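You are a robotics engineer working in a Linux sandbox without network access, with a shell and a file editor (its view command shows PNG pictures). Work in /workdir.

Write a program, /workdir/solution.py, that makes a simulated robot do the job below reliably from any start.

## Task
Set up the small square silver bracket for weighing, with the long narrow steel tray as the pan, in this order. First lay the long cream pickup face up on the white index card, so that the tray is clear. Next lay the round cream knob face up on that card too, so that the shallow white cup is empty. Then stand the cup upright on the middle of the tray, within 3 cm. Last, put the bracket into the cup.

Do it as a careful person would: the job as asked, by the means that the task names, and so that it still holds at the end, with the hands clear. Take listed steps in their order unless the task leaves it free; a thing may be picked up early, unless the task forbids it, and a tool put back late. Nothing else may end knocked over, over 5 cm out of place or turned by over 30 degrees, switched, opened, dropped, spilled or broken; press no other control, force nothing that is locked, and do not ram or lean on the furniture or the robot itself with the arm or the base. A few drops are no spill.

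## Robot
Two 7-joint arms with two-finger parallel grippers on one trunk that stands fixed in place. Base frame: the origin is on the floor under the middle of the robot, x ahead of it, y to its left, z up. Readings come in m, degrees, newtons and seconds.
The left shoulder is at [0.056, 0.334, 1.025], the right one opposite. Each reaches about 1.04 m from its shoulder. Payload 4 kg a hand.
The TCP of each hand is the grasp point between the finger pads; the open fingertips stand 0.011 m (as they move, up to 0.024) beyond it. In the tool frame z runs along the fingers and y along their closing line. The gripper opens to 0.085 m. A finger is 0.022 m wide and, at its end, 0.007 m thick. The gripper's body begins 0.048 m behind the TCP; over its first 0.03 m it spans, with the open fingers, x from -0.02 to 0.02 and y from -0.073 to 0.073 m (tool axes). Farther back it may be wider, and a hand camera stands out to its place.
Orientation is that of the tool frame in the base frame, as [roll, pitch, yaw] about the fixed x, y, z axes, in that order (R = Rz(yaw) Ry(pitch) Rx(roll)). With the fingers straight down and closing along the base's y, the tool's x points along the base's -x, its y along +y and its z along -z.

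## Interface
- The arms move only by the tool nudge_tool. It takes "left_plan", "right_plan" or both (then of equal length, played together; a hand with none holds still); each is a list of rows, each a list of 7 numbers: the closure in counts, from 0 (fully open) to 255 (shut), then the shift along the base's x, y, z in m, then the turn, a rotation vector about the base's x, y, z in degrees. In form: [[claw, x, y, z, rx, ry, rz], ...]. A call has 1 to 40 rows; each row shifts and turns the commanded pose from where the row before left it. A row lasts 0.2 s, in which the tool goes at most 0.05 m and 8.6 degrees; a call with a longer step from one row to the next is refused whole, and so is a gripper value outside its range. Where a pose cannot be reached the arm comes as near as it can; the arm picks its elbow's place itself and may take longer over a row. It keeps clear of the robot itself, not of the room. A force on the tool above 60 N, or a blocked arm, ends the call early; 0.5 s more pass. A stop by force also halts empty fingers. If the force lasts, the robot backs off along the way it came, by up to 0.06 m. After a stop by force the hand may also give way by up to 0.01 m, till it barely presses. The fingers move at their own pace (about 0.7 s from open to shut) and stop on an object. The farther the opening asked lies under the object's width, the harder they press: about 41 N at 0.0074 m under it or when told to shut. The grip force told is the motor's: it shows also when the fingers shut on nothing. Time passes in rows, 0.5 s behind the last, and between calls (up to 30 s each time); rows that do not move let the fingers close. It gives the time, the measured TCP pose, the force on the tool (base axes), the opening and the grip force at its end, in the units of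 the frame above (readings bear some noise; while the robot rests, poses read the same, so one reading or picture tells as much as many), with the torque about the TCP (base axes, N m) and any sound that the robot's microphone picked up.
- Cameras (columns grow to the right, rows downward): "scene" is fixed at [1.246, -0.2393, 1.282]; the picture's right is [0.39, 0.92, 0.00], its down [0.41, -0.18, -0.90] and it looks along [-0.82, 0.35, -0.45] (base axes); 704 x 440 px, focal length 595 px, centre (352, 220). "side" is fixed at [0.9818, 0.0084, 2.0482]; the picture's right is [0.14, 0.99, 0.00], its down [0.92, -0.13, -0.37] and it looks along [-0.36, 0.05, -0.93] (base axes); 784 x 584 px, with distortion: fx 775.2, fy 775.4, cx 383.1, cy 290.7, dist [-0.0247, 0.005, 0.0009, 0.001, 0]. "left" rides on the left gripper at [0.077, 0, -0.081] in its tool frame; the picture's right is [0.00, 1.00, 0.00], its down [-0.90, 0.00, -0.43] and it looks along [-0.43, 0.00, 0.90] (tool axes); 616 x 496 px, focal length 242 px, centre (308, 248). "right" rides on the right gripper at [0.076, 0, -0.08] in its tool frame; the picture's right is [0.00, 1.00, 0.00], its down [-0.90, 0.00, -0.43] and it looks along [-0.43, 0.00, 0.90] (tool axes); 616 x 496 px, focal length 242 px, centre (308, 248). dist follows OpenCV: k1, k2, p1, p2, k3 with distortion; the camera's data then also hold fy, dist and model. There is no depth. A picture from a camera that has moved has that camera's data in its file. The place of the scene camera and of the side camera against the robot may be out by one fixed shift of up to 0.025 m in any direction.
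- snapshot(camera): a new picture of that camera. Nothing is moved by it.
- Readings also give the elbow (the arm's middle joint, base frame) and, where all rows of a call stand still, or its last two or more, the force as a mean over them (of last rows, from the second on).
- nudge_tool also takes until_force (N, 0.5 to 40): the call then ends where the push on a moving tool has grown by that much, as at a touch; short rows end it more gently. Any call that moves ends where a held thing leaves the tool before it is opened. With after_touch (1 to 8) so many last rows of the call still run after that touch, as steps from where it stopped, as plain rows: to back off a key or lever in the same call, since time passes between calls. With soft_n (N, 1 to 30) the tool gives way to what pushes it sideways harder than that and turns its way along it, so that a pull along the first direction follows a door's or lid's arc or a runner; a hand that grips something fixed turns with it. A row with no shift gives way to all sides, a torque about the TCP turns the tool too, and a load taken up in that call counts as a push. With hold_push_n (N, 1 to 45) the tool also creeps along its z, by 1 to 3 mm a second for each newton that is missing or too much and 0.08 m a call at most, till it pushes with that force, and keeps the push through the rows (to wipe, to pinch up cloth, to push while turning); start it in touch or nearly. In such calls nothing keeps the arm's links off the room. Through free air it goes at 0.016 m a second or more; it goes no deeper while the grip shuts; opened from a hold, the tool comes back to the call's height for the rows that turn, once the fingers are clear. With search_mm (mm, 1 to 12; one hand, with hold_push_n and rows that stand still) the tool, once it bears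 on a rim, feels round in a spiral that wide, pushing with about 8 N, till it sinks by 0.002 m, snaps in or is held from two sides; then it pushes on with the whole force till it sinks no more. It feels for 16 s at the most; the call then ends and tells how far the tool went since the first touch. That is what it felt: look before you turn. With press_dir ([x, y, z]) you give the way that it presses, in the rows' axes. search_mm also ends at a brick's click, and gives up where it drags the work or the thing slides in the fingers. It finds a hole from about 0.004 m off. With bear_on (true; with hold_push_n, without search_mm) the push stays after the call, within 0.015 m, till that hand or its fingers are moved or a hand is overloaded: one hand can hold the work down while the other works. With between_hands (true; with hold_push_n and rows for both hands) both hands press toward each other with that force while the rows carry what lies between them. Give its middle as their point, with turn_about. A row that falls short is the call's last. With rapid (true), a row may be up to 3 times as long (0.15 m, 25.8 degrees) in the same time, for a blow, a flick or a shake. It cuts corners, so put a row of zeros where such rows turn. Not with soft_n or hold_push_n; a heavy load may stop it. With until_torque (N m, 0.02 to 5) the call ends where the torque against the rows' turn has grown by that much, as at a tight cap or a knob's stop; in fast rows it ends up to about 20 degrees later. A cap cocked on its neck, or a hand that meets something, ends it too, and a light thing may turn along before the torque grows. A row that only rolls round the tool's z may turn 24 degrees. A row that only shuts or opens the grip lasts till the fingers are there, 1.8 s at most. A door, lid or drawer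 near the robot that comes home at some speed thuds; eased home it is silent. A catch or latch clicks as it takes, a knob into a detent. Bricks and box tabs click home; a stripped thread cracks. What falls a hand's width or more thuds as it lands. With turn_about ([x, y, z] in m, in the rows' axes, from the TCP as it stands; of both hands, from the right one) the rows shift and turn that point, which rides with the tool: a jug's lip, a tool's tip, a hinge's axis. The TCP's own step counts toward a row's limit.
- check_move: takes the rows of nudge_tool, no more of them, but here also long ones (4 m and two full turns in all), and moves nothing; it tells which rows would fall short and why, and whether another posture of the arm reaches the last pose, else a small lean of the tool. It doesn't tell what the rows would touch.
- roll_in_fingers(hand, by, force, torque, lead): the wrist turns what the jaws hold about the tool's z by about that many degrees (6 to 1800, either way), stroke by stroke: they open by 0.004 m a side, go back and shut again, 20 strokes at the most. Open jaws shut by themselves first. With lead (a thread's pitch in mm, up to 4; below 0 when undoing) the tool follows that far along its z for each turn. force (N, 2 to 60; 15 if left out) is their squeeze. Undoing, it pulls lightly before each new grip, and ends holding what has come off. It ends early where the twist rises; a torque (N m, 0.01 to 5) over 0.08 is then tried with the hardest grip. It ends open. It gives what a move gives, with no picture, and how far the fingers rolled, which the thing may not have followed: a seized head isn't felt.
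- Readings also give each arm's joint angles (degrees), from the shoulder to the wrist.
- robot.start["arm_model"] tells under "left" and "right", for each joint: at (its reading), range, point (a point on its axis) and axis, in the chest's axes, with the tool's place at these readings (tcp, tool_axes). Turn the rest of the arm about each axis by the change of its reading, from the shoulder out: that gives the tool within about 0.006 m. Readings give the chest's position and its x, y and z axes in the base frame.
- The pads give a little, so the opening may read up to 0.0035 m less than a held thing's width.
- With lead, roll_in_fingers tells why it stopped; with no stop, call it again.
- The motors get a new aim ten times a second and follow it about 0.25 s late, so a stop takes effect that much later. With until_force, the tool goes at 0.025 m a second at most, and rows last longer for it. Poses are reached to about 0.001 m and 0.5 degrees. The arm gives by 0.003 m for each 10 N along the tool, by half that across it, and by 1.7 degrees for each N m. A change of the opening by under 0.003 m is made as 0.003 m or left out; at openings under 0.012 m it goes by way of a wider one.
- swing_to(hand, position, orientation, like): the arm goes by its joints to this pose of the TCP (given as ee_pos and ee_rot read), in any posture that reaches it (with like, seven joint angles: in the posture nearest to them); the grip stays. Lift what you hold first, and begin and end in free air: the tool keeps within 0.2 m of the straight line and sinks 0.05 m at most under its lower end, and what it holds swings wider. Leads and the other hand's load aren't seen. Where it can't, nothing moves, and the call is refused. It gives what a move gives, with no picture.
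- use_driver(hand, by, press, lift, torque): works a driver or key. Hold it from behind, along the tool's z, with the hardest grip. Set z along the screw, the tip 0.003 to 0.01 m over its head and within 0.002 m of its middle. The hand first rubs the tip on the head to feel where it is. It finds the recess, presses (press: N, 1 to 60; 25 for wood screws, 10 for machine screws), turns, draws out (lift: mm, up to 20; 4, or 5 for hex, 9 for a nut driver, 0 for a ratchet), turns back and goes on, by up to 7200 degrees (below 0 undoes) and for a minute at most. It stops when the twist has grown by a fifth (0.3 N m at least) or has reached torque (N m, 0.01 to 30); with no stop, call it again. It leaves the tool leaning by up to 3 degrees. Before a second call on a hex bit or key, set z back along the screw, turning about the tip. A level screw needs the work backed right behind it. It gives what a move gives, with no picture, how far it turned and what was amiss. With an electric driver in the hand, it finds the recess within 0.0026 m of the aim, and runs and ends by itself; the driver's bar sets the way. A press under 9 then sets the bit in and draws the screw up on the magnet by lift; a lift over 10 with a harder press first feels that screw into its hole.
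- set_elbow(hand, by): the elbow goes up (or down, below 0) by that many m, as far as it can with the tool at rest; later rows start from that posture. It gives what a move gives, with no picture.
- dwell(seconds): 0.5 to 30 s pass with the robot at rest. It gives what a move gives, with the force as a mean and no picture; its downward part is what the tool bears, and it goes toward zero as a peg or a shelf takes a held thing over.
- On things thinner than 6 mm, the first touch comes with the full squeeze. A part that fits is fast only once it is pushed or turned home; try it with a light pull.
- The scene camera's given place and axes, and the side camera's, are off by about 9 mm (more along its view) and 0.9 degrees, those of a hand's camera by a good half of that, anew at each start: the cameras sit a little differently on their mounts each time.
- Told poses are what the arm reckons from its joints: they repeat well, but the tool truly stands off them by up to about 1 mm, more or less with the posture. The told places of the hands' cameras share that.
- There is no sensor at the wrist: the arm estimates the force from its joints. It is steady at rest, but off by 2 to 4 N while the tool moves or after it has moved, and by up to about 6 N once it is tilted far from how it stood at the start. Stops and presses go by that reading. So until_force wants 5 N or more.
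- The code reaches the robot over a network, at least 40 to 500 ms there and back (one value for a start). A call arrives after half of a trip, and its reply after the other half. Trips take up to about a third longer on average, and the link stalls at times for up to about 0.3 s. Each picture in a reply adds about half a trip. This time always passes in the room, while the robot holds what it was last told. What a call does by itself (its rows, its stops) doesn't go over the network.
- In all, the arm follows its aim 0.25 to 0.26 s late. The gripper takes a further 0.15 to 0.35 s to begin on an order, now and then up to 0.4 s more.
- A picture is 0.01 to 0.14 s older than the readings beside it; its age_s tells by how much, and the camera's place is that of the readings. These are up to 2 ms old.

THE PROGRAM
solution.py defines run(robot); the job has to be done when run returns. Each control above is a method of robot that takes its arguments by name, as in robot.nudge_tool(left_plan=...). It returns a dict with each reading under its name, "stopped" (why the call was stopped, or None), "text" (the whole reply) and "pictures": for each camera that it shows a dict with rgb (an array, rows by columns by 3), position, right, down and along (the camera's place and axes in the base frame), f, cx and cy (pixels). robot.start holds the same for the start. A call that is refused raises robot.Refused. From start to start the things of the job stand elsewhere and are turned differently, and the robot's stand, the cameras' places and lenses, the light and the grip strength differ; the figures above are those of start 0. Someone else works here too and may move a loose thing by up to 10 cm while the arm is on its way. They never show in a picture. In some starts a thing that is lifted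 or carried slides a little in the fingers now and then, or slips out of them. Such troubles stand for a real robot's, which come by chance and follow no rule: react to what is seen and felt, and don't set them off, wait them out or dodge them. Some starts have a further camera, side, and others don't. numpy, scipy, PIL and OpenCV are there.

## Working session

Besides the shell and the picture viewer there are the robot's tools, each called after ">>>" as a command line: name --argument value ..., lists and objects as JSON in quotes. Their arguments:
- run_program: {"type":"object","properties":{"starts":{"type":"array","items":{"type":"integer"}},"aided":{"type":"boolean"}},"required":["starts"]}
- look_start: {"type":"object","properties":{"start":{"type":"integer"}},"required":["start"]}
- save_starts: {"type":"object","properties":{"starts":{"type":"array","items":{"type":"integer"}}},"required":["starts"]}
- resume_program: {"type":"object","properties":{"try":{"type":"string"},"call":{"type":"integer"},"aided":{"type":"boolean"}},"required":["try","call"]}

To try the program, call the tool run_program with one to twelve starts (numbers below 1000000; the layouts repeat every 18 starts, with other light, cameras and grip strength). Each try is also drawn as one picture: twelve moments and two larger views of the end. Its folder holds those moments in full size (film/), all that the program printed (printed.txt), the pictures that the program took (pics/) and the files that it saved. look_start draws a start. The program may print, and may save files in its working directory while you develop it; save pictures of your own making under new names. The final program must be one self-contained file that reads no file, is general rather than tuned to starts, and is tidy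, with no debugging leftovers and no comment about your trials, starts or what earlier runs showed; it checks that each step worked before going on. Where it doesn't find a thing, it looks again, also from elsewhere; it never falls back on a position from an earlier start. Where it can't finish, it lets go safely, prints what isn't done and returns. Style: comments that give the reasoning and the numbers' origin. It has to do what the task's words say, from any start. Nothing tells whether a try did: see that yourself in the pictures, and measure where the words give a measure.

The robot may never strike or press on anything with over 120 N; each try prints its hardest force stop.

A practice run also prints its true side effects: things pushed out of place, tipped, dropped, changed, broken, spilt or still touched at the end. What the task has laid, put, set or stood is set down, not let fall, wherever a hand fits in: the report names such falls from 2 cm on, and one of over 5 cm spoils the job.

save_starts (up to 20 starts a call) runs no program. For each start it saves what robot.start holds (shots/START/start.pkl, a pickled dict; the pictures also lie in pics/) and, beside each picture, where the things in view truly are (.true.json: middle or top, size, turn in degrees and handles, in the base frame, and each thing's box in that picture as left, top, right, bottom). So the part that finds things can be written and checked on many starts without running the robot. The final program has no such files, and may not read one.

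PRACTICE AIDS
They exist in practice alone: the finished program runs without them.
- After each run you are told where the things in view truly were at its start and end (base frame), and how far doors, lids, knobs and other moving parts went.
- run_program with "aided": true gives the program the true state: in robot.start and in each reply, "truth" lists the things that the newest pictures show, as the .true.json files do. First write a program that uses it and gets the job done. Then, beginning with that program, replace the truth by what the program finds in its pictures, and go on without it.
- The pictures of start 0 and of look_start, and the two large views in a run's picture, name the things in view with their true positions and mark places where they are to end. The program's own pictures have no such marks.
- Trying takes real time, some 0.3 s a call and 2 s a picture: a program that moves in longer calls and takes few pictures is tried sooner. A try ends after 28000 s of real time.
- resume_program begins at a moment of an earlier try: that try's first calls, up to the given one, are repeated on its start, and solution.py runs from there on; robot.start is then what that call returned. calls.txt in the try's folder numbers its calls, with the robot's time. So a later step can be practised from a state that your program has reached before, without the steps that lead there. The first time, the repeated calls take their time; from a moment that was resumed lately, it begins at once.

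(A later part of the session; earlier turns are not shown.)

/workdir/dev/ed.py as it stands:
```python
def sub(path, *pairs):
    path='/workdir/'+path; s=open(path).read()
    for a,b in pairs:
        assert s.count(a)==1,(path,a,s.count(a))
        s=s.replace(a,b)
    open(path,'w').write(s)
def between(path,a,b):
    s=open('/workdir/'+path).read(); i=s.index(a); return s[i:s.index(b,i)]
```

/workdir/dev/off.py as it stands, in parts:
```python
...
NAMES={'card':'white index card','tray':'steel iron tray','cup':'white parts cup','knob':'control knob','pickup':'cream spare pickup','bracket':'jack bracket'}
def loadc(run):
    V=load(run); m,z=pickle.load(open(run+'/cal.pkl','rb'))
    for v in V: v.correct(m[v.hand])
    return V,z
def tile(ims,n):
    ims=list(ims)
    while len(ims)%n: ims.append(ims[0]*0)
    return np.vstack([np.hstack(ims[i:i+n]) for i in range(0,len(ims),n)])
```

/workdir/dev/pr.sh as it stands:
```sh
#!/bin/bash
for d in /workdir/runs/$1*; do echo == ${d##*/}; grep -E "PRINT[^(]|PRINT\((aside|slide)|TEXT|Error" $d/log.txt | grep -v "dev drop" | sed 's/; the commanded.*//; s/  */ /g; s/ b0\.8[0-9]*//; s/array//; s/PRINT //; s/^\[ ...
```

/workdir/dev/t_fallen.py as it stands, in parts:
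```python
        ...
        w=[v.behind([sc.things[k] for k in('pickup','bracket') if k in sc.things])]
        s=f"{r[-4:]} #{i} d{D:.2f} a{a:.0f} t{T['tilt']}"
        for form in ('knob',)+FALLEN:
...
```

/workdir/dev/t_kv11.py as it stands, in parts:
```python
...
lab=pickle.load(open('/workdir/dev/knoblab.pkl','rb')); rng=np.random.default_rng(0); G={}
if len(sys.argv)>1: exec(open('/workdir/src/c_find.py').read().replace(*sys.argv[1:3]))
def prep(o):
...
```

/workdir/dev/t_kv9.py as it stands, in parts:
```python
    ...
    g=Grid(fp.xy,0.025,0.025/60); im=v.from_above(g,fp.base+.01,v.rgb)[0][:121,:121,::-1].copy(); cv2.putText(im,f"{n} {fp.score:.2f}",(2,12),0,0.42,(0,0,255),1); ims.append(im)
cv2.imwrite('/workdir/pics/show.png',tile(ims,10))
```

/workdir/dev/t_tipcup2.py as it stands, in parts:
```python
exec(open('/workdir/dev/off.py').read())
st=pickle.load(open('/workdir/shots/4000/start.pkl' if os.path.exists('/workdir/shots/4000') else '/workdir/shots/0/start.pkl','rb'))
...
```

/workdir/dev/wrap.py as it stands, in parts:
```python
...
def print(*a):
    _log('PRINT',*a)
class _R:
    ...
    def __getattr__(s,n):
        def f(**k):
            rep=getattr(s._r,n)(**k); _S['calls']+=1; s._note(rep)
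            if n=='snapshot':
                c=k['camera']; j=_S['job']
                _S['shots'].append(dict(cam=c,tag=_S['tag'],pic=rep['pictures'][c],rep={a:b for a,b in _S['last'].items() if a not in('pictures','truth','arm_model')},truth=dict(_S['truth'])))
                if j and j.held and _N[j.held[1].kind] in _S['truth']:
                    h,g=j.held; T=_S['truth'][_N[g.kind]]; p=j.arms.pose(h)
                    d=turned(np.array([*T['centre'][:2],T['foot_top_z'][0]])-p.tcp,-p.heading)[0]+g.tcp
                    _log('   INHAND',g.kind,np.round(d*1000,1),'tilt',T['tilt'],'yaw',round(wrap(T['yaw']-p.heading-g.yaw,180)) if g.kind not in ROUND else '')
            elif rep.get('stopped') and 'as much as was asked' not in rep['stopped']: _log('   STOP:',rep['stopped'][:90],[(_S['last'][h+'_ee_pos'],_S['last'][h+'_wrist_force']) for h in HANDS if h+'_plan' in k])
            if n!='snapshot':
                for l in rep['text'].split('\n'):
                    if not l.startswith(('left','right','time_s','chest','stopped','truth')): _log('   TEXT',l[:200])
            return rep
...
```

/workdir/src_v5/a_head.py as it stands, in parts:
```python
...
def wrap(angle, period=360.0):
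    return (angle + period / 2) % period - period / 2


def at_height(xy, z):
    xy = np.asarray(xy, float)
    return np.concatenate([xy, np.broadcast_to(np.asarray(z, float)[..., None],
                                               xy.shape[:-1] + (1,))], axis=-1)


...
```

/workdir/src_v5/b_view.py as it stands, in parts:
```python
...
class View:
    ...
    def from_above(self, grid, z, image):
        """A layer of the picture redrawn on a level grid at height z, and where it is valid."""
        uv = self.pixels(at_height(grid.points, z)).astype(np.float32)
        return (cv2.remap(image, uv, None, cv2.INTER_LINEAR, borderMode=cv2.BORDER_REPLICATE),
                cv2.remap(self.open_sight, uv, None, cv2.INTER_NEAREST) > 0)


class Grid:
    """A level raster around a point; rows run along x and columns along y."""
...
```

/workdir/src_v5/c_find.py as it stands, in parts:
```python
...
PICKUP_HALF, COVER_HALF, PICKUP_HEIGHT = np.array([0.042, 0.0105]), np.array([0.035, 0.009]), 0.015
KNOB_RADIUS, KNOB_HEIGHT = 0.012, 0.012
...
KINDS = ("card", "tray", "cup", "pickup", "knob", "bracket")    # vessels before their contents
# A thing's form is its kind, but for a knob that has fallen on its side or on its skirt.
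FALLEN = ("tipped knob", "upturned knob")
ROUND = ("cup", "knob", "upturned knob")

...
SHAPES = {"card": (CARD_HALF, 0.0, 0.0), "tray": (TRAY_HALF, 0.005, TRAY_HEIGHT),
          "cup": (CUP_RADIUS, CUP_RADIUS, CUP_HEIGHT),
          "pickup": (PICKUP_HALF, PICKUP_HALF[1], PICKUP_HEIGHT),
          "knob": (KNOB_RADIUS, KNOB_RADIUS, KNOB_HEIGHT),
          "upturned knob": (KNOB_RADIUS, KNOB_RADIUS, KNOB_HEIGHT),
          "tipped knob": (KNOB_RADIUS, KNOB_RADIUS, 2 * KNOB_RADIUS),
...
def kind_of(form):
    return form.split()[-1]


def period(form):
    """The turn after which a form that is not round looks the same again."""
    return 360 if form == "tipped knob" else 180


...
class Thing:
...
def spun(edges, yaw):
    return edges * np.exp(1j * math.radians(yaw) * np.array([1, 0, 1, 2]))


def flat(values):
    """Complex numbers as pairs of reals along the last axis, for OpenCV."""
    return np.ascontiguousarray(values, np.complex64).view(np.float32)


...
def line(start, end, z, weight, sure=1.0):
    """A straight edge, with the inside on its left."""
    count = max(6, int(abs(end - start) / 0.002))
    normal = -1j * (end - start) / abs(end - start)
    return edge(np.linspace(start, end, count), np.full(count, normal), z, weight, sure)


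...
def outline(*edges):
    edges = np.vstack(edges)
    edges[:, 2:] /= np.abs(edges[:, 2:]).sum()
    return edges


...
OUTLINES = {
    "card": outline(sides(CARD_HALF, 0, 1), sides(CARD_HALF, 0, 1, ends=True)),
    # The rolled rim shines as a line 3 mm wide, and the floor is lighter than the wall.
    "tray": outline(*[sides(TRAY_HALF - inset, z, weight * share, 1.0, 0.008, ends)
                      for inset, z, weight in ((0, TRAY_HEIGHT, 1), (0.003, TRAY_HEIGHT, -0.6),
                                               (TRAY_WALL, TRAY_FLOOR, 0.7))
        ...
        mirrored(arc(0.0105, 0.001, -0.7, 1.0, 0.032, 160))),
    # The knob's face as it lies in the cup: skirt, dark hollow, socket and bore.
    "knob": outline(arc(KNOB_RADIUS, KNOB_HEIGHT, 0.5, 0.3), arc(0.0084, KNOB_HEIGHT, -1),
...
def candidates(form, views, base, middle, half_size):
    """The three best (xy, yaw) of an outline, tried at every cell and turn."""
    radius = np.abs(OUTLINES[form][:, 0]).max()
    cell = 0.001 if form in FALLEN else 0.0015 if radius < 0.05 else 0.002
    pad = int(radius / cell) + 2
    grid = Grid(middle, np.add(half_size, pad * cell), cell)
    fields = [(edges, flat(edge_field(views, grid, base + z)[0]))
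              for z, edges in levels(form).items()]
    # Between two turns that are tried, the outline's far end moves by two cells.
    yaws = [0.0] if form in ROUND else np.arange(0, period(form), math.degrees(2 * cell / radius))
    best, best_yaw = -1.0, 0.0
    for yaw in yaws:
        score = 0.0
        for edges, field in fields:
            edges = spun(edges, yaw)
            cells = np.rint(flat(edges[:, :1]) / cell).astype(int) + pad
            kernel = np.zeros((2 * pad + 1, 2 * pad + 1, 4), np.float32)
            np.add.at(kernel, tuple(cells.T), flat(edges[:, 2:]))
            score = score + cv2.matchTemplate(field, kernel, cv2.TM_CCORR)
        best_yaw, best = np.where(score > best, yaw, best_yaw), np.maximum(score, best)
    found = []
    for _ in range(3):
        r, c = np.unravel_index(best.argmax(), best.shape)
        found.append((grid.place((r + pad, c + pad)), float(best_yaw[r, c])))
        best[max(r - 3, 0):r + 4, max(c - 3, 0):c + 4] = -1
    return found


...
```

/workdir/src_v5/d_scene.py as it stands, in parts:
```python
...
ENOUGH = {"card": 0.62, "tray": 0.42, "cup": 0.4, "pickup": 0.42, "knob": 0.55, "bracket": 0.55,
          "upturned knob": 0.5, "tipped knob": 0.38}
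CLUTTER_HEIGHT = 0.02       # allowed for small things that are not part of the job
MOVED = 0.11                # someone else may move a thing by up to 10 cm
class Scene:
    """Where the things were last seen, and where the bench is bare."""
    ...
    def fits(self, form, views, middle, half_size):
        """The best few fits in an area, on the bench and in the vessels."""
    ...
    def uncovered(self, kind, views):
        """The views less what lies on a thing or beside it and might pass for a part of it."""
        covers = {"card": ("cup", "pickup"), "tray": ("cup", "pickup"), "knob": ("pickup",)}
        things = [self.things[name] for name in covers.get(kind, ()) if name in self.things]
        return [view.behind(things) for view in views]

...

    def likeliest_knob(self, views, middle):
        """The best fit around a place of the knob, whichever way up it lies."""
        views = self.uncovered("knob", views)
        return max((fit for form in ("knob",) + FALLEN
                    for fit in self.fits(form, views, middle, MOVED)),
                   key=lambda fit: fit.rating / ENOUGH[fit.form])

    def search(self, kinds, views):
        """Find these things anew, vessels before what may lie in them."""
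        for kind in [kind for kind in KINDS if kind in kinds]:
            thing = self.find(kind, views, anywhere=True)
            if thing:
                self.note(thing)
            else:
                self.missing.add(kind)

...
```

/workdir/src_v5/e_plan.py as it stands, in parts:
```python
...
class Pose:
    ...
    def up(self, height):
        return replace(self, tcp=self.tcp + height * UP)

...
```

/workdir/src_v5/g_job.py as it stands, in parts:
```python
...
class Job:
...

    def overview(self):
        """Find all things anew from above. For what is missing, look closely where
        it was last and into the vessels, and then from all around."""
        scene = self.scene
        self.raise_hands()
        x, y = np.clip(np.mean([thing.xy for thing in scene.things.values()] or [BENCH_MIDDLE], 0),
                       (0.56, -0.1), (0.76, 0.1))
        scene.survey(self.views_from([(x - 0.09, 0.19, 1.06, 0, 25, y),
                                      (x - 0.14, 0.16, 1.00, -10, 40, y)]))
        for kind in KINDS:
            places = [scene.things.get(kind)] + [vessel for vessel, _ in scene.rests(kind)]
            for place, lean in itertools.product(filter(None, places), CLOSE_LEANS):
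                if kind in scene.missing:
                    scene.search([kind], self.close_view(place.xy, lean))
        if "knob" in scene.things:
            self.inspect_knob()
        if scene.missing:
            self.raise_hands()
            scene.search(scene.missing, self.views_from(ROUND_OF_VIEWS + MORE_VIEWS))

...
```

```bash
cd /workdir && python3 - <<'EOF'
exec(open('/workdir/dev/ed.py').read())
sub('src/c_find.py',
('''# A thing's form is its kind, but for a knob that has fallen on its side or on its skirt.
FALLEN = ("tipped knob", "upturned knob")
''','''# A thing's form is its kind, unless it has fallen over. Turning it once leads to the next
# form. A thing on its side has its x toward what should be up.
FALLEN = {"tipped pickup": "pickup", "tipped knob": "knob", "upturned knob": "tipped knob"}
'''),
('''          "knob": (KNOB_RADIUS, KNOB_RADIUS, KNOB_HEIGHT),
''','''          "tipped pickup": (np.array([PICKUP_HEIGHT / 2, PICKUP_HALF[0]]), 0.0, 2 * PICKUP_HALF[1]),
          "knob": (KNOB_RADIUS, KNOB_RADIUS, KNOB_HEIGHT),
'''),
('''    return 360 if form == "tipped knob" else 180''','''    return 360 if form in FALLEN else 180'''),
('''    # The knob's face as it lies in the cup''','''    # Both sides of the plate's black edge, then the cover's face and its ends.
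    "tipped pickup": outline(line(-0.0066 + 0.04j, -0.0066 - 0.04j, 0.019, -1, 0.7),
                             line(-0.0042 + 0.033j, -0.0042 - 0.033j, 0.019, 1),
                             line(0.0085 - 0.031j, 0.0085 + 0.031j, 0.017, 1, 0.3),
                             line(-0.004 - 0.035j, 0.007 - 0.035j, 0.01, 0.8, 0.3),
                             line(0.007 + 0.035j, -0.004 + 0.035j, 0.01, 0.8, 0.3)),
    # The knob's face as it lies in the cup'''),
('''    cell = 0.001 if form in FALLEN else''','''    cell = 0.001 if form == "tipped knob" else'''))
sub('src/d_scene.py',
('"tipped knob": 0.38}','"tipped knob": 0.38, "tipped pickup": 0.45}'),
(between('src/d_scene.py','    def likeliest_knob','    def search('),'''    def likeliest(self, kind, views, middle):
        """A thing's best fit around a place, whichever way up it lies."""
        views = self.uncovered(kind, views)
        return max((fit for form in SHAPES if kind_of(form) == kind
                    for fit in self.fits(form, views, middle, MOVED)),
                   key=lambda fit: fit.rating / ENOUGH[fit.form])

'''))
EOF
cat > dev/t_tp.py <<'EOF'
exec(open('/workdir/dev/off.py').read())
def scene(truth,z):
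    S=Scene(); S.bench=z
    for k,nm in NAMES.items():
        t=truth.get(nm)
        if t: S.things[k]=Thing(k,np.array(t['centre'][:2]),t['yaw']+(90 if t['size'][1]>t['size'][0]*1.2 else 0),t['foot_top_z'][0]-.8+z)
    return S
ims=[]
for run in ('038_start4001','044_start6'):
    V,z=loadc('/workdir/runs/'+run); sel=[]
    for i,v in enumerate(V):
        T=v.truth.get(NAMES['pickup'])
        if T and T['tilt']>60 and v.tag=='overview':
            p=np.array(T['centre']); e=v.eye-p; D=np.linalg.norm(e); a=math.degrees(math.acos(e[2]/D))
            if D<0.26 and a<40 and len(sel)<6: sel.append((i,v,a,T))
    print(run,T)
    for grp in [[s] for s in sel]+[sel[:3],sel[3:]]:
        if not grp: continue
        i,v,a,T=grp[0]; p=np.array(T['centre']); S=scene(v.truth,z); vs=[g[1] for g in grp]; t0=time.time()
        F=sorted(S.fits('tipped pickup',vs,p[:2]+[.02,.03],MOVED),key=lambda f:-f.rating); t1=time.time()-t0
        U=max(f.rating for f in S.fits('pickup',vs,p[:2],MOVED))
        print([g[0] for g in grp],f'a{a:.0f}',*[f"{f.rating:.2f}@{np.round((f.xy-p[:2])*1000)}y{wrap(f.yaw-T['yaw']):.0f}" for f in F[:4]],f'up{U:.2f} {t1:.1f}s')
        if len(grp)==1:
            f=min(F,key=lambda f:np.linalg.norm(f.xy-p[:2]))
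            g=Grid(p[:2],0.05,0.05/120); im=v.from_above(g,p[2],v.rgb)[0][:241,:241,::-1].copy()
            E=spun(OUTLINES['tipped pickup'],f.yaw); P=at_height(f.xy+flat(E[:,:1]),f.base+E[:,1].real); P=v.eye+(P-v.eye)*((p[2]-v.eye[2])/(P[:,2:]-v.eye[2]))
            for q in (P[:,:2]-g.origin)/g.cell: cv2.circle(im,(int(q[1]),int(q[0])),0,(0,0,255),-1)
            cv2.putText(im,f"{i} a{a:.0f} {f.score:.2f}",(2,12),0,0.45,(255,0,0),1); ims.append(im)
cv2.imwrite('/workdir/pics/show.png',tile(ims,6))
EOF
python3 dev/t_tp.py
```

```text
038_start4001 {'name': 'cream spare pickup', 'centre': [0.693, -0.084, 0.81], 'size': [0.084, 0.021, 0.015], 'yaw': -75.0, 'tilt': 97, 'foot_top_z': [0.798, 0.821]}
[30] a2 0.63@[ 0. -0.]y-91 0.57@[-5. -2.]y89 0.53@[34. 86.]y-105 0.53@[34. 86.]y-105 up0.29 1.9s
[31] a14 0.53@[-10.  88.]y75 0.52@[-10.  88.]y75 0.51@[-10.  84.]y75 0.51@[-10.  84.]y75 up0.29 1.8s
[32] a12 0.66@[-0. -0.]y-90 0.55@[-4. -1.]y91 0.53@[31. 83.]y-105 0.49@[31. 87.]y-105 up0.31 1.9s
[64] a2 0.62@[0. 0.]y-90 0.53@[34. 87.]y-105 0.53@[34. 87.]y-105 0.52@[34. 83.]y-105 up0.28 1.8s
[65] a14 0.52@[-10.  87.]y75 0.52@[-10.  87.]y75 0.51@[-10.  83.]y75 0.51@[-10.  83.]y75 up0.29 1.8s
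[66] a12 0.65@[-0. -0.]y-90 0.52@[31. 83.]y-105 0.52@[31. 83.]y-105 0.50@[-16.  83.]y76 up0.31 1.9s
[30, 31, 32] a2 0.54@[ 0. -0.]y-90 0.53@[-5. -1.]y90 0.33@[32. 88.]y-105 0.33@[32. 88.]y-105 up0.27 2.0s
[64, 65, 66] a2 0.53@[-5. -1.]y90 0.52@[-0. -0.]y-90 0.39@[-6.  6.]y90 0.31@[-11.  83.]y74 up0.25 2.0s
044_start6 {'name': 'cream spare pickup', 'centre': [0.636, -0.206, 0.81], 'size': [0.084, 0.021, 0.015], 'yaw': 92.0, 'tilt': 96, 'foot_top_z': [0.798, 0.821]}
[46] a11 0.53@[ -3. 105.]y-92 0.51@[ 43. 106.]y89 0.51@[ 43. 106.]y89 0.48@[ -4. 110.]y-93 up0.33 1.8s
[47] a22 0.54@[ -0. 106.]y-92 0.54@[ -0. 106.]y-92 0.52@[ -0. 110.]y-92 0.52@[ -0. 110.]y-92 up0.40 1.8s
[48] a7 0.68@[0. 1.]y90 0.68@[0. 1.]y90 0.55@[ 41. 105.]y87 0.55@[ 41. 105.]y87 up0.31 1.8s
[80] a11 0.54@[ -3. 106.]y-92 0.54@[ -3. 106.]y-92 0.52@[ 43. 105.]y89 0.52@[ 43. 106.]y89 up0.33 1.8s
[81] a22 0.55@[ -0. 107.]y-92 0.55@[ -0. 107.]y-92 0.52@[  0. 110.]y-92 0.52@[  0. 110.]y-92 up0.40 1.8s
[82] a6 0.65@[0. 1.]y90 0.55@[12. -7.]y-91 0.54@[ 40. 106.]y88 0.54@[ 40. 106.]y88 up0.31 1.7s
[46, 47, 48] a11 0.45@[-4.  2.]y-91 0.40@[ 21. -81.]y177 0.31@[ -1. 106.]y-92 0.31@[ -1. 106.]y-92 up0.33 1.8s
[80, 81, 82] a11 0.45@[-4.  2.]y-91 0.39@[ 21. -81.]y176 0.31@[ -0. 105.]y-92 0.31@[ -0. 106.]y-92 up0.33 1.8s
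```

View /workdir/pics/show.png

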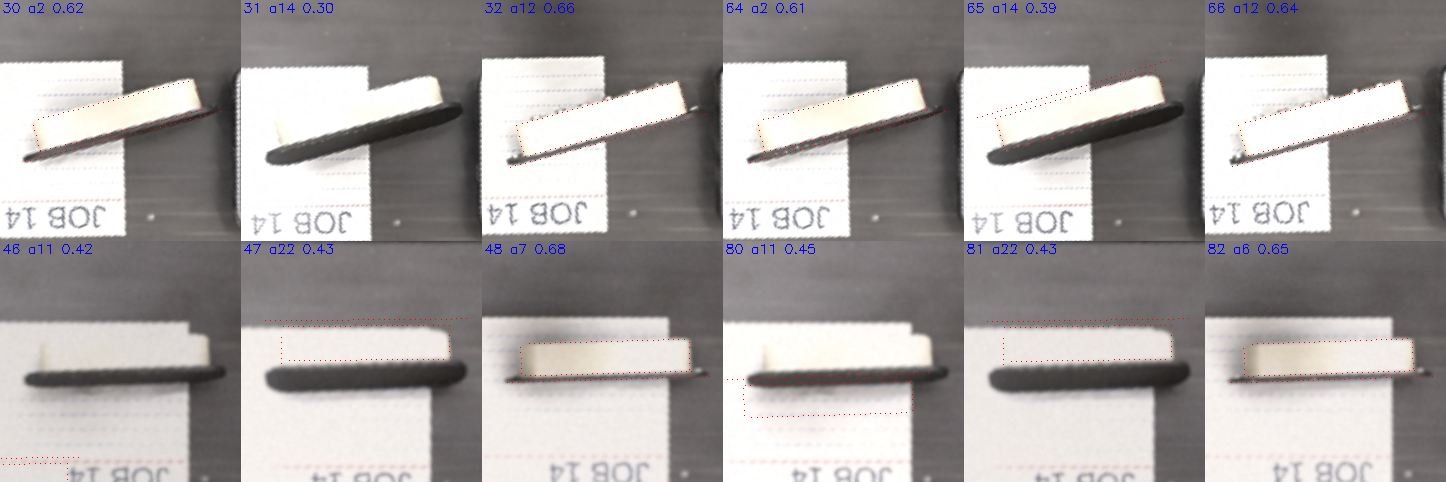

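```bash
cd /workdir && wc -l src/* && cat src/a_head.py src/b_view.py src/c_find.py
```

```text
   71 src/a_head.py
  197 src/b_view.py
  277 src/c_find.py
  163 src/d_scene.py
  306 src/e_plan.py
   89 src/f_arms.py
  471 src/g_job.py
 1574 total
"""Set up the bracket for weighing.

The pickup and then the knob go onto the index card, the emptied cup onto the
middle of the tray, and the bracket into the cup.

Everything is found with the two hand cameras, which are first calibrated
against the bench. Each thing is looked at again right before it is gripped,
and each step is checked in a picture; a step that does not hold is redone.

Lengths are in m and angles in degrees, in the robot's base frame.
"""
import contextlib
import copy
import itertools
import math
from dataclasses import dataclass, replace

import cv2
import numpy as np
from scipy.optimize import least_squares, minimize
from scipy.spatial.transform import Rotation

HANDS = ("left", "right")
SIDE = {"left": 1, "right": -1}         # sign of y on each hand's side
UP = np.array([0.0, 0.0, 1.0])


class Trouble(Exception):
    """An attempt went wrong; the job goes on from a fresh look."""


def turn2(angle):
    c, s = math.cos(math.radians(angle)), math.sin(math.radians(angle))
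    return np.array([[c, -s], [s, c]])


def wrap(angle, period=360.0):
    return (angle + period / 2) % period - period / 2


def at_height(xy, z):
    xy = np.asarray(xy, float)
    return np.concatenate([xy, np.broadcast_to(np.asarray(z, float)[..., None],
                                               xy.shape[:-1] + (1,))], axis=-1)


# ------------------------------------------------------------------ the gripper

FINGER_HALF_WIDTH = 0.011
WIDEST = 0.0852


def tip_reach(opening):
    """How far the fingertips stand beyond the TCP: 11 mm when open and 24 mm at
    the most. They swing on an arc of 57 mm, measured by touching a bench."""
    return math.sqrt(0.057 ** 2 - (opening / 2 - 0.006) ** 2) - 0.0331


def claw_counts(opening):
    """The closure for an opening; each count takes 0.337 mm off it."""
    return int(np.clip(round((WIDEST - opening) / 0.000337), 0, 255))


def tool_axes(heading, lean):
    """Tool axes (as columns) with a level closing line. The camera's side of
    the hand faces `heading`, and the fingers lean that way from straight down,
    which raises the camera and brings the wrist back toward the shoulder."""
    turn = Rotation.from_euler("yz", [-lean, heading], degrees=True)
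    return turn.as_matrix() * [1.0, -1.0, -1.0]


# ------------------------------------------------------------------ pictures

class View:
    """A hand camera's picture, with the place that it was taken from."""

    def __init__(self, hand, picture, tcp, axes, opening):
        self.hand, self.tcp, self.axes, self.opening = hand, tcp, axes, opening
        self.rgb = np.ascontiguousarray(picture["rgb"])
        # Brightness, cream tint, and where the picture is burnt out all around. On
        # a log scale, so that an edge is as strong in shade as in light.
        logs = np.log(self.rgb.astype(np.float32) + 20)
        light = logs @ np.float32([0.3, 0.59, 0.11])
        burnt = shrink(blur(light, 0.7) > np.percentile(light, 99.5) - 0.05, 1)
        self.tones = np.dstack([light, logs[..., 0] - logs[..., 2], burnt]).astype(np.float32)
        self.f = picture["f"]
        # OpenCV counts from the first pixel's middle, the camera from its corner.
        self.centre = np.array([picture["cx"], picture["cy"]]) - 0.5
        self.told_eye = np.array(picture["position"], float)
        self.told_frame = np.array([picture[k] for k in ("right", "down", "along")], float).T
        self.correct(np.zeros(6))

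    def placed(self, mount):
        """The camera's place and axes, given its mount's error: a shift and a
        turn (radians), both in the camera's own axes."""
        return (self.told_eye + self.told_frame @ mount[:3],
                self.told_frame @ cv2.Rodrigues(np.array(mount[3:]))[0])

    def correct(self, mount):
        self.eye, self.frame = self.placed(mount)
        self.open_sight = np.ones(self.rgb.shape[:2], np.uint8)     # 0 where the sight is blocked
        self._hide_gripper()

    def pixels(self, points):
        local = (points - self.eye) @ self.frame
        return self.centre + self.f * local[..., :2] / np.maximum(local[..., 2:], 1e-3)

    def _hide(self, corners):
        outline = np.clip(self.pixels(corners), -5000, 5000).astype(np.int32)
        cv2.fillConvexPoly(self.open_sight, cv2.convexHull(outline), 0)

    def _hide_gripper(self):
        tip, gap = tip_reach(self.opening), self.opening / 2
        # Cross-sections (z, inner y, outer y, half width) from a fingertip back
        # to the gripper's body, 1 to 2 mm larger than the parts.
        cuts = [(tip + 0.002, gap - 0.001, gap + 0.010, 0.012),
                (tip - 0.018, gap - 0.001, gap + 0.016, 0.013),
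                (tip - 0.040, gap - 0.002, gap + 0.030, 0.018),
                (-0.050, 0.0, 0.075, 0.022), (-0.075, 0.0, 0.075, 0.040)]
        for sign, pair in itertools.product((1, -1), zip(cuts, cuts[1:])):
            corners = np.array([(x, sign * y, z) for z, inner, outer, half in pair
                                for y in (inner, outer) for x in (half, -half)])
            self._hide(self.tcp + corners @ self.axes.T)

    def behind(self, things):
        """A copy in which all that these things cover counts as out of sight."""
        view = copy.copy(self)
        view.open_sight = self.open_sight.copy()
        for thing in things:
            view._hide(thing.hull(0.003))
        return view

    def from_above(self, grid, z, image):
        """A layer of the picture redrawn on a level grid at height z, and where it is valid."""
        uv = self.pixels(at_height(grid.points, z)).astype(np.float32)
        return (cv2.remap(image, uv, None, cv2.INTER_LINEAR, borderMode=cv2.BORDER_REPLICATE),
                cv2.remap(self.open_sight, uv, None, cv2.INTER_NEAREST) > 0)


class Grid:
    """A level raster around a point; rows run along x and columns along y."""

    def __init__(self, middle, half_size, cell):
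        self.cell = cell
        half = np.ceil(np.broadcast_to(half_size, 2) / cell).astype(int)
        self.origin = np.asarray(middle, float) - half * cell
        self.shape = tuple(2 * half + 1)
        self.points = self.place(np.moveaxis(np.indices(self.shape), 0, -1))

    def place(self, index):
        return self.origin + np.asarray(index) * self.cell


def blur(image, sigma):
    return cv2.GaussianBlur(image, (0, 0), sigma)


def shrink(mask, cells):
    return cv2.erode(mask.astype(np.uint8), np.ones((2 * cells + 1,) * 2, np.uint8),
                     borderValue=0) > 0


# ------------------------------------------------------------------ calibration

# The stretch in front of the robot that the hands can see and, in part, reach.
BENCH_MIDDLE, BENCH_HALF_SIZE = (0.72, 0.0), (0.32, 0.62)


def texture(view, grid, z):
    """Fine detail of the plane at height z, whatever the exposure."""
    image, valid = view.from_above(grid, z, view.tones[..., 0])
    return blur(image, 1.0) - blur(image, 4.0), valid


def rough_bench_height(views):
    """The height at which the redrawn pictures agree best. The cells are as
    coarse as the cameras' errors, so that those do not matter yet."""
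    grid = Grid(BENCH_MIDDLE, BENCH_HALF_SIZE, 0.006)

    def agreement(z):
        layers = np.array([np.clip(detail, -0.1, 0.1) * shrink(valid, 3)
                           for detail, valid in (texture(v, grid, z) for v in views)])
        return (layers.sum(0) ** 2).sum() / (layers ** 2).sum()

    # The bench lies somewhere under the fingertips of the lowest view.
    lowest = min(v.tcp[2] for v in views)
    return max(np.arange(lowest - 0.45, lowest - 0.04, 0.008), key=agreement)


def matched_spots(views, z, cell, search):
    """Spots of the bench seen in two views: (first, second, ray, ray) for each
    pair of views, with the rays in the cameras' axes."""
    grid, patch = Grid(BENCH_MIDDLE, BENCH_HALF_SIZE, cell), 8
    layers = [texture(v, grid, z) for v in views]
    usable = [shrink(valid, patch + search) for _, valid in layers]
    pairs = []
    for i, first in enumerate(views):
        corners = cv2.goodFeaturesToTrack(layers[i][0], 150, 1e-4, 12, blockSize=7,
                                          mask=usable[i].astype(np.uint8))
        corners = [] if corners is None else corners[:, 0, ::-1].astype(int)
        for j in range(i + 1, len(views)):
            found = []
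            for r, c in corners:
                if not usable[j][r, c]:
                    continue
                wide = patch + search
                fit = cv2.matchTemplate(
                    layers[j][0][r - wide:r + wide + 1, c - wide:c + wide + 1],
                    layers[i][0][r - patch:r + patch + 1, c - patch:c + patch + 1],
                    cv2.TM_CCOEFF_NORMED)
                a, b = np.unravel_index(fit.argmax(), fit.shape)
                if fit[a, b] > 0.6 and 0 < a < 2 * search and 0 < b < 2 * search:
                    found.append([(r, c), (r - search + a + summit(fit[a - 1:a + 2, b]),
                                           c - search + b + summit(fit[a, b - 1:b + 2]))])
            if found:
                spots = at_height(grid.place(found), z)
                pairs.append((first, views[j], (spots[:, 0] - first.eye) @ first.frame,
                              (spots[:, 1] - views[j].eye) @ views[j].frame))
    return pairs


def summit(three):
    """Offset of the top of the parabola through three samples."""
    return 0.5 * (three[2] - three[0]) / max(2 * three[1] - three[0] - three[2], 1e-9)


def calibrate(views, bench=None):
    """Each hand camera's mount error and, unless it is given, the bench's height:
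    the values with which rays to one spot from different poses meet on one level
    plane. Returns them with the number of spots that agree to 1 mm."""
    for view in views:
        view.correct(np.zeros(6))
    guess = np.zeros(12) if bench else np.append(np.zeros(12), rough_bench_height(views))
    # The mounts are known to about 5 mm and 0.5 degrees.
    spread = np.tile([0.005] * 3 + [math.radians(0.5)] * 3, 2)

    def mounts(values):
        return dict(zip(HANDS, values[:12].reshape(2, 6)))

    def height(values):
        return bench or values[12]

    def gaps(values, pairs):
        placed = {view: view.placed(mounts(values)[view.hand]) for view in views}

        def landing(view, rays):
            eye, frame = placed[view]
            rays = rays @ frame.T
            return eye[:2] + rays[:, :2] * (height(values) - eye[2]) / rays[:, 2:]

        return np.concatenate([landing(a, ray_a) - landing(b, ray_b)
                               for a, b, ray_a, ray_b in pairs])

    # Coarse to fine. The Cauchy loss sheds spots that lie above the bench or
    # have been moved between two pictures.
    for cell, search, scatter in ((0.003, 10, 0.003), (0.0015, 4, 0.001), (0.0012, 3, 0.0004)):
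        pairs = matched_spots(views, height(guess), cell, search)
        if not pairs:
            return mounts(guess), height(guess), 0
        guess = least_squares(
            lambda values: np.append(gaps(values, pairs) / scatter, 0.5 * values[:12] / spread),
            guess, loss="cauchy", x_scale=0.005, max_nfev=40).x
        for view in views:
            view.correct(mounts(guess)[view.hand])
    agreeing = int((np.linalg.norm(gaps(guess, pairs), axis=1) < 0.001).sum())
    return mounts(guess), height(guess), agreeing


# ------------------------------------------------------------------ the things

# Measured sizes. Each thing's own x runs along its longer side.
CARD_HALF = np.array([0.0635, 0.038])
TRAY_HALF, TRAY_HEIGHT, TRAY_FLOOR, TRAY_WALL = np.array([0.165, 0.035]), 0.012, 0.004, 0.006
CUP_RADIUS, CUP_HEIGHT, CUP_FLOOR, CUP_WALL = 0.0455, 0.030, 0.004, 0.003
PICKUP_HALF, COVER_HALF, PICKUP_HEIGHT = np.array([0.042, 0.0105]), np.array([0.035, 0.009]), 0.015
KNOB_RADIUS, KNOB_HEIGHT = 0.012, 0.012
BRACKET_HALF, BRACKET_HEIGHT = np.array([0.012, 0.0107]), 0.0035

KINDS = ("card", "tray", "cup", "pickup", "knob", "bracket")    # vessels before their contents
# A thing's form is its kind, unless it has fallen over. Turning it once leads to the next
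# form. A thing on its side has its x toward what should be up.
FALLEN = {"tipped pickup": "pickup", "tipped knob": "knob", "upturned knob": "tipped knob"}
ROUND = ("cup", "knob", "upturned knob")

# Half size and corner radius of each form's footprint, and its height.
SHAPES = {"card": (CARD_HALF, 0.0, 0.0), "tray": (TRAY_HALF, 0.005, TRAY_HEIGHT),
          "cup": (CUP_RADIUS, CUP_RADIUS, CUP_HEIGHT),
          "pickup": (PICKUP_HALF, PICKUP_HALF[1], PICKUP_HEIGHT),
          "tipped pickup": (np.array([PICKUP_HEIGHT / 2, PICKUP_HALF[0]]), 0.0, 2 * PICKUP_HALF[1]),
          "knob": (KNOB_RADIUS, KNOB_RADIUS, KNOB_HEIGHT),
          "upturned knob": (KNOB_RADIUS, KNOB_RADIUS, KNOB_HEIGHT),
          "tipped knob": (KNOB_RADIUS, KNOB_RADIUS, 2 * KNOB_RADIUS),
          "bracket": (BRACKET_HALF, 0.0, BRACKET_HEIGHT)}


def kind_of(form):
    return form.split()[-1]


def period(form):
    """The turn after which a form that is not round looks the same again."""
    return 360 if form in FALLEN else 180


@dataclass(frozen=True, eq=False)
class Thing:
    form: str
    xy: np.ndarray
    yaw: float
    base: float             # height of its underside
    score: float = 0.0      # the share of its outline that the pictures bear out
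    seen: float = 0.0       # and the share that was in sight

    @property
    def kind(self):
        return kind_of(self.form)

    @property
    def rating(self):
        """The score, with what is out of sight counting only half against it."""
        return 2 * self.score / (1 + self.seen)

    @property
    def top(self):
        return self.base + SHAPES[self.form][2]

    def local(self, xy):
        return (np.asarray(xy) - self.xy) @ turn2(self.yaw)

    def world(self, xy):
        return self.xy + np.asarray(xy) @ turn2(self.yaw).T

    def outside(self, xy):
        """How far points lie outside its footprint; below 0 within it."""
        half, corner, _ = SHAPES[self.form]
        over = np.abs(self.local(xy)) - half + corner
        return np.linalg.norm(np.maximum(over, 0), axis=-1) + np.minimum(over.max(-1), 0) - corner

    def off_solid(self, xy):
        """Like outside(), but of a vessel only the wall is in the way."""
        distance = self.outside(xy)
        wall = {"tray": TRAY_WALL, "cup": CUP_WALL}.get(self.kind)
        return distance if wall is None else np.maximum(distance, -distance - wall)

    def rim(self, margin=0.0):
        """Points around its footprint's corners."""
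        half, corner, _ = SHAPES[self.form]
        angles = np.radians(np.arange(7.5, 360, 15))
        ways = np.column_stack([np.cos(angles), np.sin(angles)])
        return self.world(np.sign(ways) * (half - corner) + ways * (corner + margin))

    def hull(self, margin=0.0):
        return np.vstack([at_height(self.rim(margin), z) for z in (self.base, self.top)])


def edge(points, normals, z, weight, sure):
    """Part of an outline, as rows of four complex numbers: the point (x + iy),
    its height, and what it asks of the two layers of edge_field(). The weight is
    above 0 where the inside is the brighter side, and `sure` tells how far that
    can be relied on; for the rest, any edge that runs the right way will do."""
    return np.column_stack([points, np.full(len(points), z),
                            normals * weight * sure / len(points),
                            normals ** 2 * abs(weight) * (1 - sure) / len(points)])


def spun(edges, yaw):
    return edges * np.exp(1j * math.radians(yaw) * np.array([1, 0, 1, 2]))


def flat(values):
    """Complex numbers as pairs of reals along the last axis, for OpenCV."""
    return np.ascontiguousarray(values, np.complex64).view(np.float32)


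def mirrored(edges):
    """Edges and their twins half a turn away, sharing their weight."""
    return np.vstack([edges, spun(edges, 180)]) * [1, 1, 0.5, 0.5]


def arc(radius, z, weight, sure=1.0, middle=0.0, span=360.0):
    count = max(8, int(radius * math.radians(span) / 0.002))
    normals = np.exp(1j * np.radians(span * ((np.arange(count) + 0.5) / count - 0.5)))
    return edge(middle + radius * normals, normals, z, weight, sure)


def line(start, end, z, weight, sure=1.0):
    """A straight edge, with the inside on its left."""
    count = max(6, int(abs(end - start) / 0.002))
    normal = -1j * (end - start) / abs(end - start)
    return edge(np.linspace(start, end, count), np.full(count, normal), z, weight, sure)


def sides(half, z, weight, sure=1.0, corner=0.0, ends=False):
    """The two long sides of a rectangle, or its two ends, short of the corners."""
    (along, across), normal = (half[::-1], 1) if ends else (half, 1j)
    start, end = (normal * complex(across, sign * (along - corner)) for sign in (-1, 1))
    return mirrored(line(start, end, z, weight, sure))


def hoop(along, radius, weight, sure=0.0, lower=False):
    """The upper or lower half of a circle around the axis of a knob on its side.
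    That axis rises by 14 degrees toward the skirt, at +x, and is 10 mm up midway.
    Heights are rounded to 3 mm, so that few planes have to be drawn."""
    sin, cos = math.sin(math.radians(14)), math.cos(math.radians(14))
    angles = np.radians(np.linspace(-84, 84, 12) + 180 * lower)
    up, aside = np.cos(angles), np.sin(angles)
    normals = -up + 1j * sin * aside
    return edge(along * cos - radius * (sin * up - 1j * aside), normals / abs(normals),
                3 * np.round((0.01 + along * sin + radius * cos * up) / 3, 3), weight, sure)


def outline(*edges):
    edges = np.vstack(edges)
    edges[:, 2:] /= np.abs(edges[:, 2:]).sum()
    return edges


# The ends of long things weigh more than their length would give them, or any
# straight edge would pass for them. Bare metal is brighter or darker than what
# lies beside it, depending on what it mirrors.
OUTLINES = {
    "card": outline(sides(CARD_HALF, 0, 1), sides(CARD_HALF, 0, 1, ends=True)),
    # The rolled rim shines as a line 3 mm wide, and the floor is lighter than the wall.
    "tray": outline(*[sides(TRAY_HALF - inset, z, weight * share, 1.0, 0.008, ends)
                      for inset, z, weight in ((0, TRAY_HEIGHT, 1), (0.003, TRAY_HEIGHT, -0.6),
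                                               (TRAY_WALL, TRAY_FLOOR, 0.7))
                      for ends, share in ((False, 1), (True, 0.6))]),
    "cup": outline(arc(CUP_RADIUS + 0.0004, CUP_HEIGHT, 1, 0.5),
                   arc(CUP_RADIUS - CUP_WALL, CUP_HEIGHT, -0.7)),
    # A cream cover with six poles, 10.4 mm apart, on a black plate with two ears.
    "pickup": outline(
        sides(COVER_HALF, PICKUP_HEIGHT, 0.8, 0.3, corner=COVER_HALF[1]),
        mirrored(arc(0.0093, PICKUP_HEIGHT, 1, 0.3, 0.026, 180)),
        *[arc(0.0024, PICKUP_HEIGHT, -0.1, 0.3, 0.0104 * (k - 2.5)) for k in range(6)],
        mirrored(arc(0.0105, 0.001, -0.7, 1.0, 0.032, 160))),
    # Both sides of the plate's black edge, then the cover's face and its ends.
    "tipped pickup": outline(line(-0.0066 + 0.04j, -0.0066 - 0.04j, 0.019, -1, 0.7),
                             line(-0.0042 + 0.033j, -0.0042 - 0.033j, 0.019, 1),
                             line(0.0085 - 0.031j, 0.0085 + 0.031j, 0.017, 1, 0.3),
                             line(-0.004 - 0.035j, 0.007 - 0.035j, 0.01, 0.8, 0.3),
                             line(0.007 + 0.035j, -0.004 + 0.035j, 0.01, 0.8, 0.3)),
    # The knob's face as it lies in the cup: skirt, dark hollow, socket and bore.
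    "knob": outline(arc(KNOB_RADIUS, KNOB_HEIGHT, 0.5, 0.3), arc(0.0084, KNOB_HEIGHT, -1),
                    arc(0.0048, KNOB_HEIGHT, 0.5), arc(0.002, KNOB_HEIGHT, -0.3)),
    "upturned knob": outline(arc(KNOB_RADIUS, 0.001, 1, 0.0), arc(0.0083, KNOB_HEIGHT, 1, 0.7)),
    # Its two flanks, the cap, the skirt's back, the dark hollow and the skirt's foot.
    "tipped knob": outline(line(-0.0058 - 0.0085j, 0.0035 - 0.0098j, 0.009, 1, 0.0),
                           line(0.0035 + 0.0098j, -0.0058 + 0.0085j, 0.009, 1, 0.0),
                           hoop(-0.006, 0.0083, 1), hoop(0.0042, KNOB_RADIUS, 1),
                           hoop(0.006, 0.0095, -1, 1.0), hoop(0.006, KNOB_RADIUS, 0.6, lower=True)),
    "bracket": outline(sides(BRACKET_HALF, BRACKET_HEIGHT, 1, 0.3, 0.002),
                       sides(BRACKET_HALF, BRACKET_HEIGHT, 1, 0.3, 0.002, ends=True),
                       arc(0.003, BRACKET_HEIGHT, -1.4)),
}


def edge_field(views, grid, z):
    """The edges on the plane at height z, in two complex layers of size up to 1:
    the way in which it gets darker, and the way across any edge of brightness or
    colour, its angle doubled so that both senses agree. Also how well each cell is
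    seen. Near views count more in the mean, and burnt-out places hardly at all."""
    total, weights = np.zeros(grid.shape + (2,), np.complex64), np.zeros(grid.shape, np.float32)
    seen = np.zeros(grid.shape, np.float32)
    for view in views:
        tones, valid = view.from_above(grid, z, view.tones)
        if not valid.any():
            continue
        tones = blur(tones, max(0.5, 0.0005 / grid.cell))
        along_x, along_y = np.gradient(tones[..., :2], grid.cell, axis=(0, 1))
        slopes = along_x + 1j * along_y
        darker, across = -slopes[..., 0], (slopes ** 2).sum(2)
        # An edge counts half at 4 % a millimetre, well over the bench's grain.
        darker /= np.abs(darker) + 40
        across /= np.abs(across) + 40 * np.sqrt(np.abs(across)) + 1e-6
        weight = valid * (1 - 0.9 * tones[..., 2]) / (
            ((grid.points - view.eye[:2]) ** 2).sum(2) + (view.eye[2] - z) ** 2)
        total += np.dstack([darker, across]) * weight[..., None]
        weights += weight
        seen = np.maximum(seen, valid * (1 - 0.5 * tones[..., 2]))
    return total / np.maximum(weights, 1e-6)[..., None], seen


def levels(form):
    """An outline's edges, height by height."""
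    edges = OUTLINES[form]
    return {z: edges[edges[:, 1] == z] for z in np.unique(edges[:, 1].real)}


def candidates(form, views, base, middle, half_size):
    """The three best (xy, yaw) of an outline, tried at every cell and turn."""
    radius = np.abs(OUTLINES[form][:, 0]).max()
    cell = 0.001 if form == "tipped knob" else 0.0015 if radius < 0.05 else 0.002
    pad = int(radius / cell) + 2
    grid = Grid(middle, np.add(half_size, pad * cell), cell)
    fields = [(edges, flat(edge_field(views, grid, base + z)[0]))
              for z, edges in levels(form).items()]
    # Between two turns that are tried, the outline's far end moves by two cells.
    yaws = [0.0] if form in ROUND else np.arange(0, period(form), math.degrees(2 * cell / radius))
    best, best_yaw = -1.0, 0.0
    for yaw in yaws:
        score = 0.0
        for edges, field in fields:
            edges = spun(edges, yaw)
            cells = np.rint(flat(edges[:, :1]) / cell).astype(int) + pad
            kernel = np.zeros((2 * pad + 1, 2 * pad + 1, 4), np.float32)
            np.add.at(kernel, tuple(cells.T), flat(edges[:, 2:]))
            score = score + cv2.matchTemplate(field, kernel, cv2.TM_CCORR)
        best_yaw, best = np.where(score > best, yaw, best_yaw), np.maximum(score, best)
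    found = []
    for _ in range(3):
        r, c = np.unravel_index(best.argmax(), best.shape)
        found.append((grid.place((r + pad, c + pad)), float(best_yaw[r, c])))
        best[max(r - 3, 0):r + 4, max(c - 3, 0):c + 4] = -1
    return found


def fitted(form, views, base, xy, yaw):
    """The outline settled onto the pictures' edges from a pose near the right one."""
    points = spun(OUTLINES[form], yaw)[:, :1]
    grid = Grid(xy, np.abs(flat(points)).max(0) + 0.012, 0.0005)
    fields = []
    for z, edges in levels(form).items():
        field, seen = edge_field(views, grid, base + z)
        fields.append((edges, flat(field), seen))

    def pose(step):     # each of the three steps moves the outline by about a millimetre
        turned = 0.0 if form in ROUND else math.degrees(0.001 * step[2] / np.abs(points).max())
        return xy + 0.001 * step[:2], yaw + turned

    def fit(step):
        (place, angle), score, share = pose(step), 0.0, 0.0
        for edges, field, seen in fields:
            edges = spun(edges, angle)
            cells = (place + flat(edges[:, :1]) - grid.origin) / grid.cell
            cells = cells[None, :, ::-1].astype(np.float32)
            score += (cv2.remap(field, cells, None, cv2.INTER_LINEAR)[0] * flat(edges[:, 2:])).sum()
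            share += cv2.remap(seen, cells, None, cv2.INTER_LINEAR)[0] @ np.abs(edges[:, 2:]).sum(1)
        return score, share

    step = minimize(lambda step: -fit(step)[0], np.zeros(3), method="Nelder-Mead",
                    options={"initial_simplex": np.vstack([np.zeros(3), np.eye(3)]),
                             "xatol": 0.05, "fatol": 1e-3}).x
    return Thing(form, *pose(step), base, *fit(step))
```

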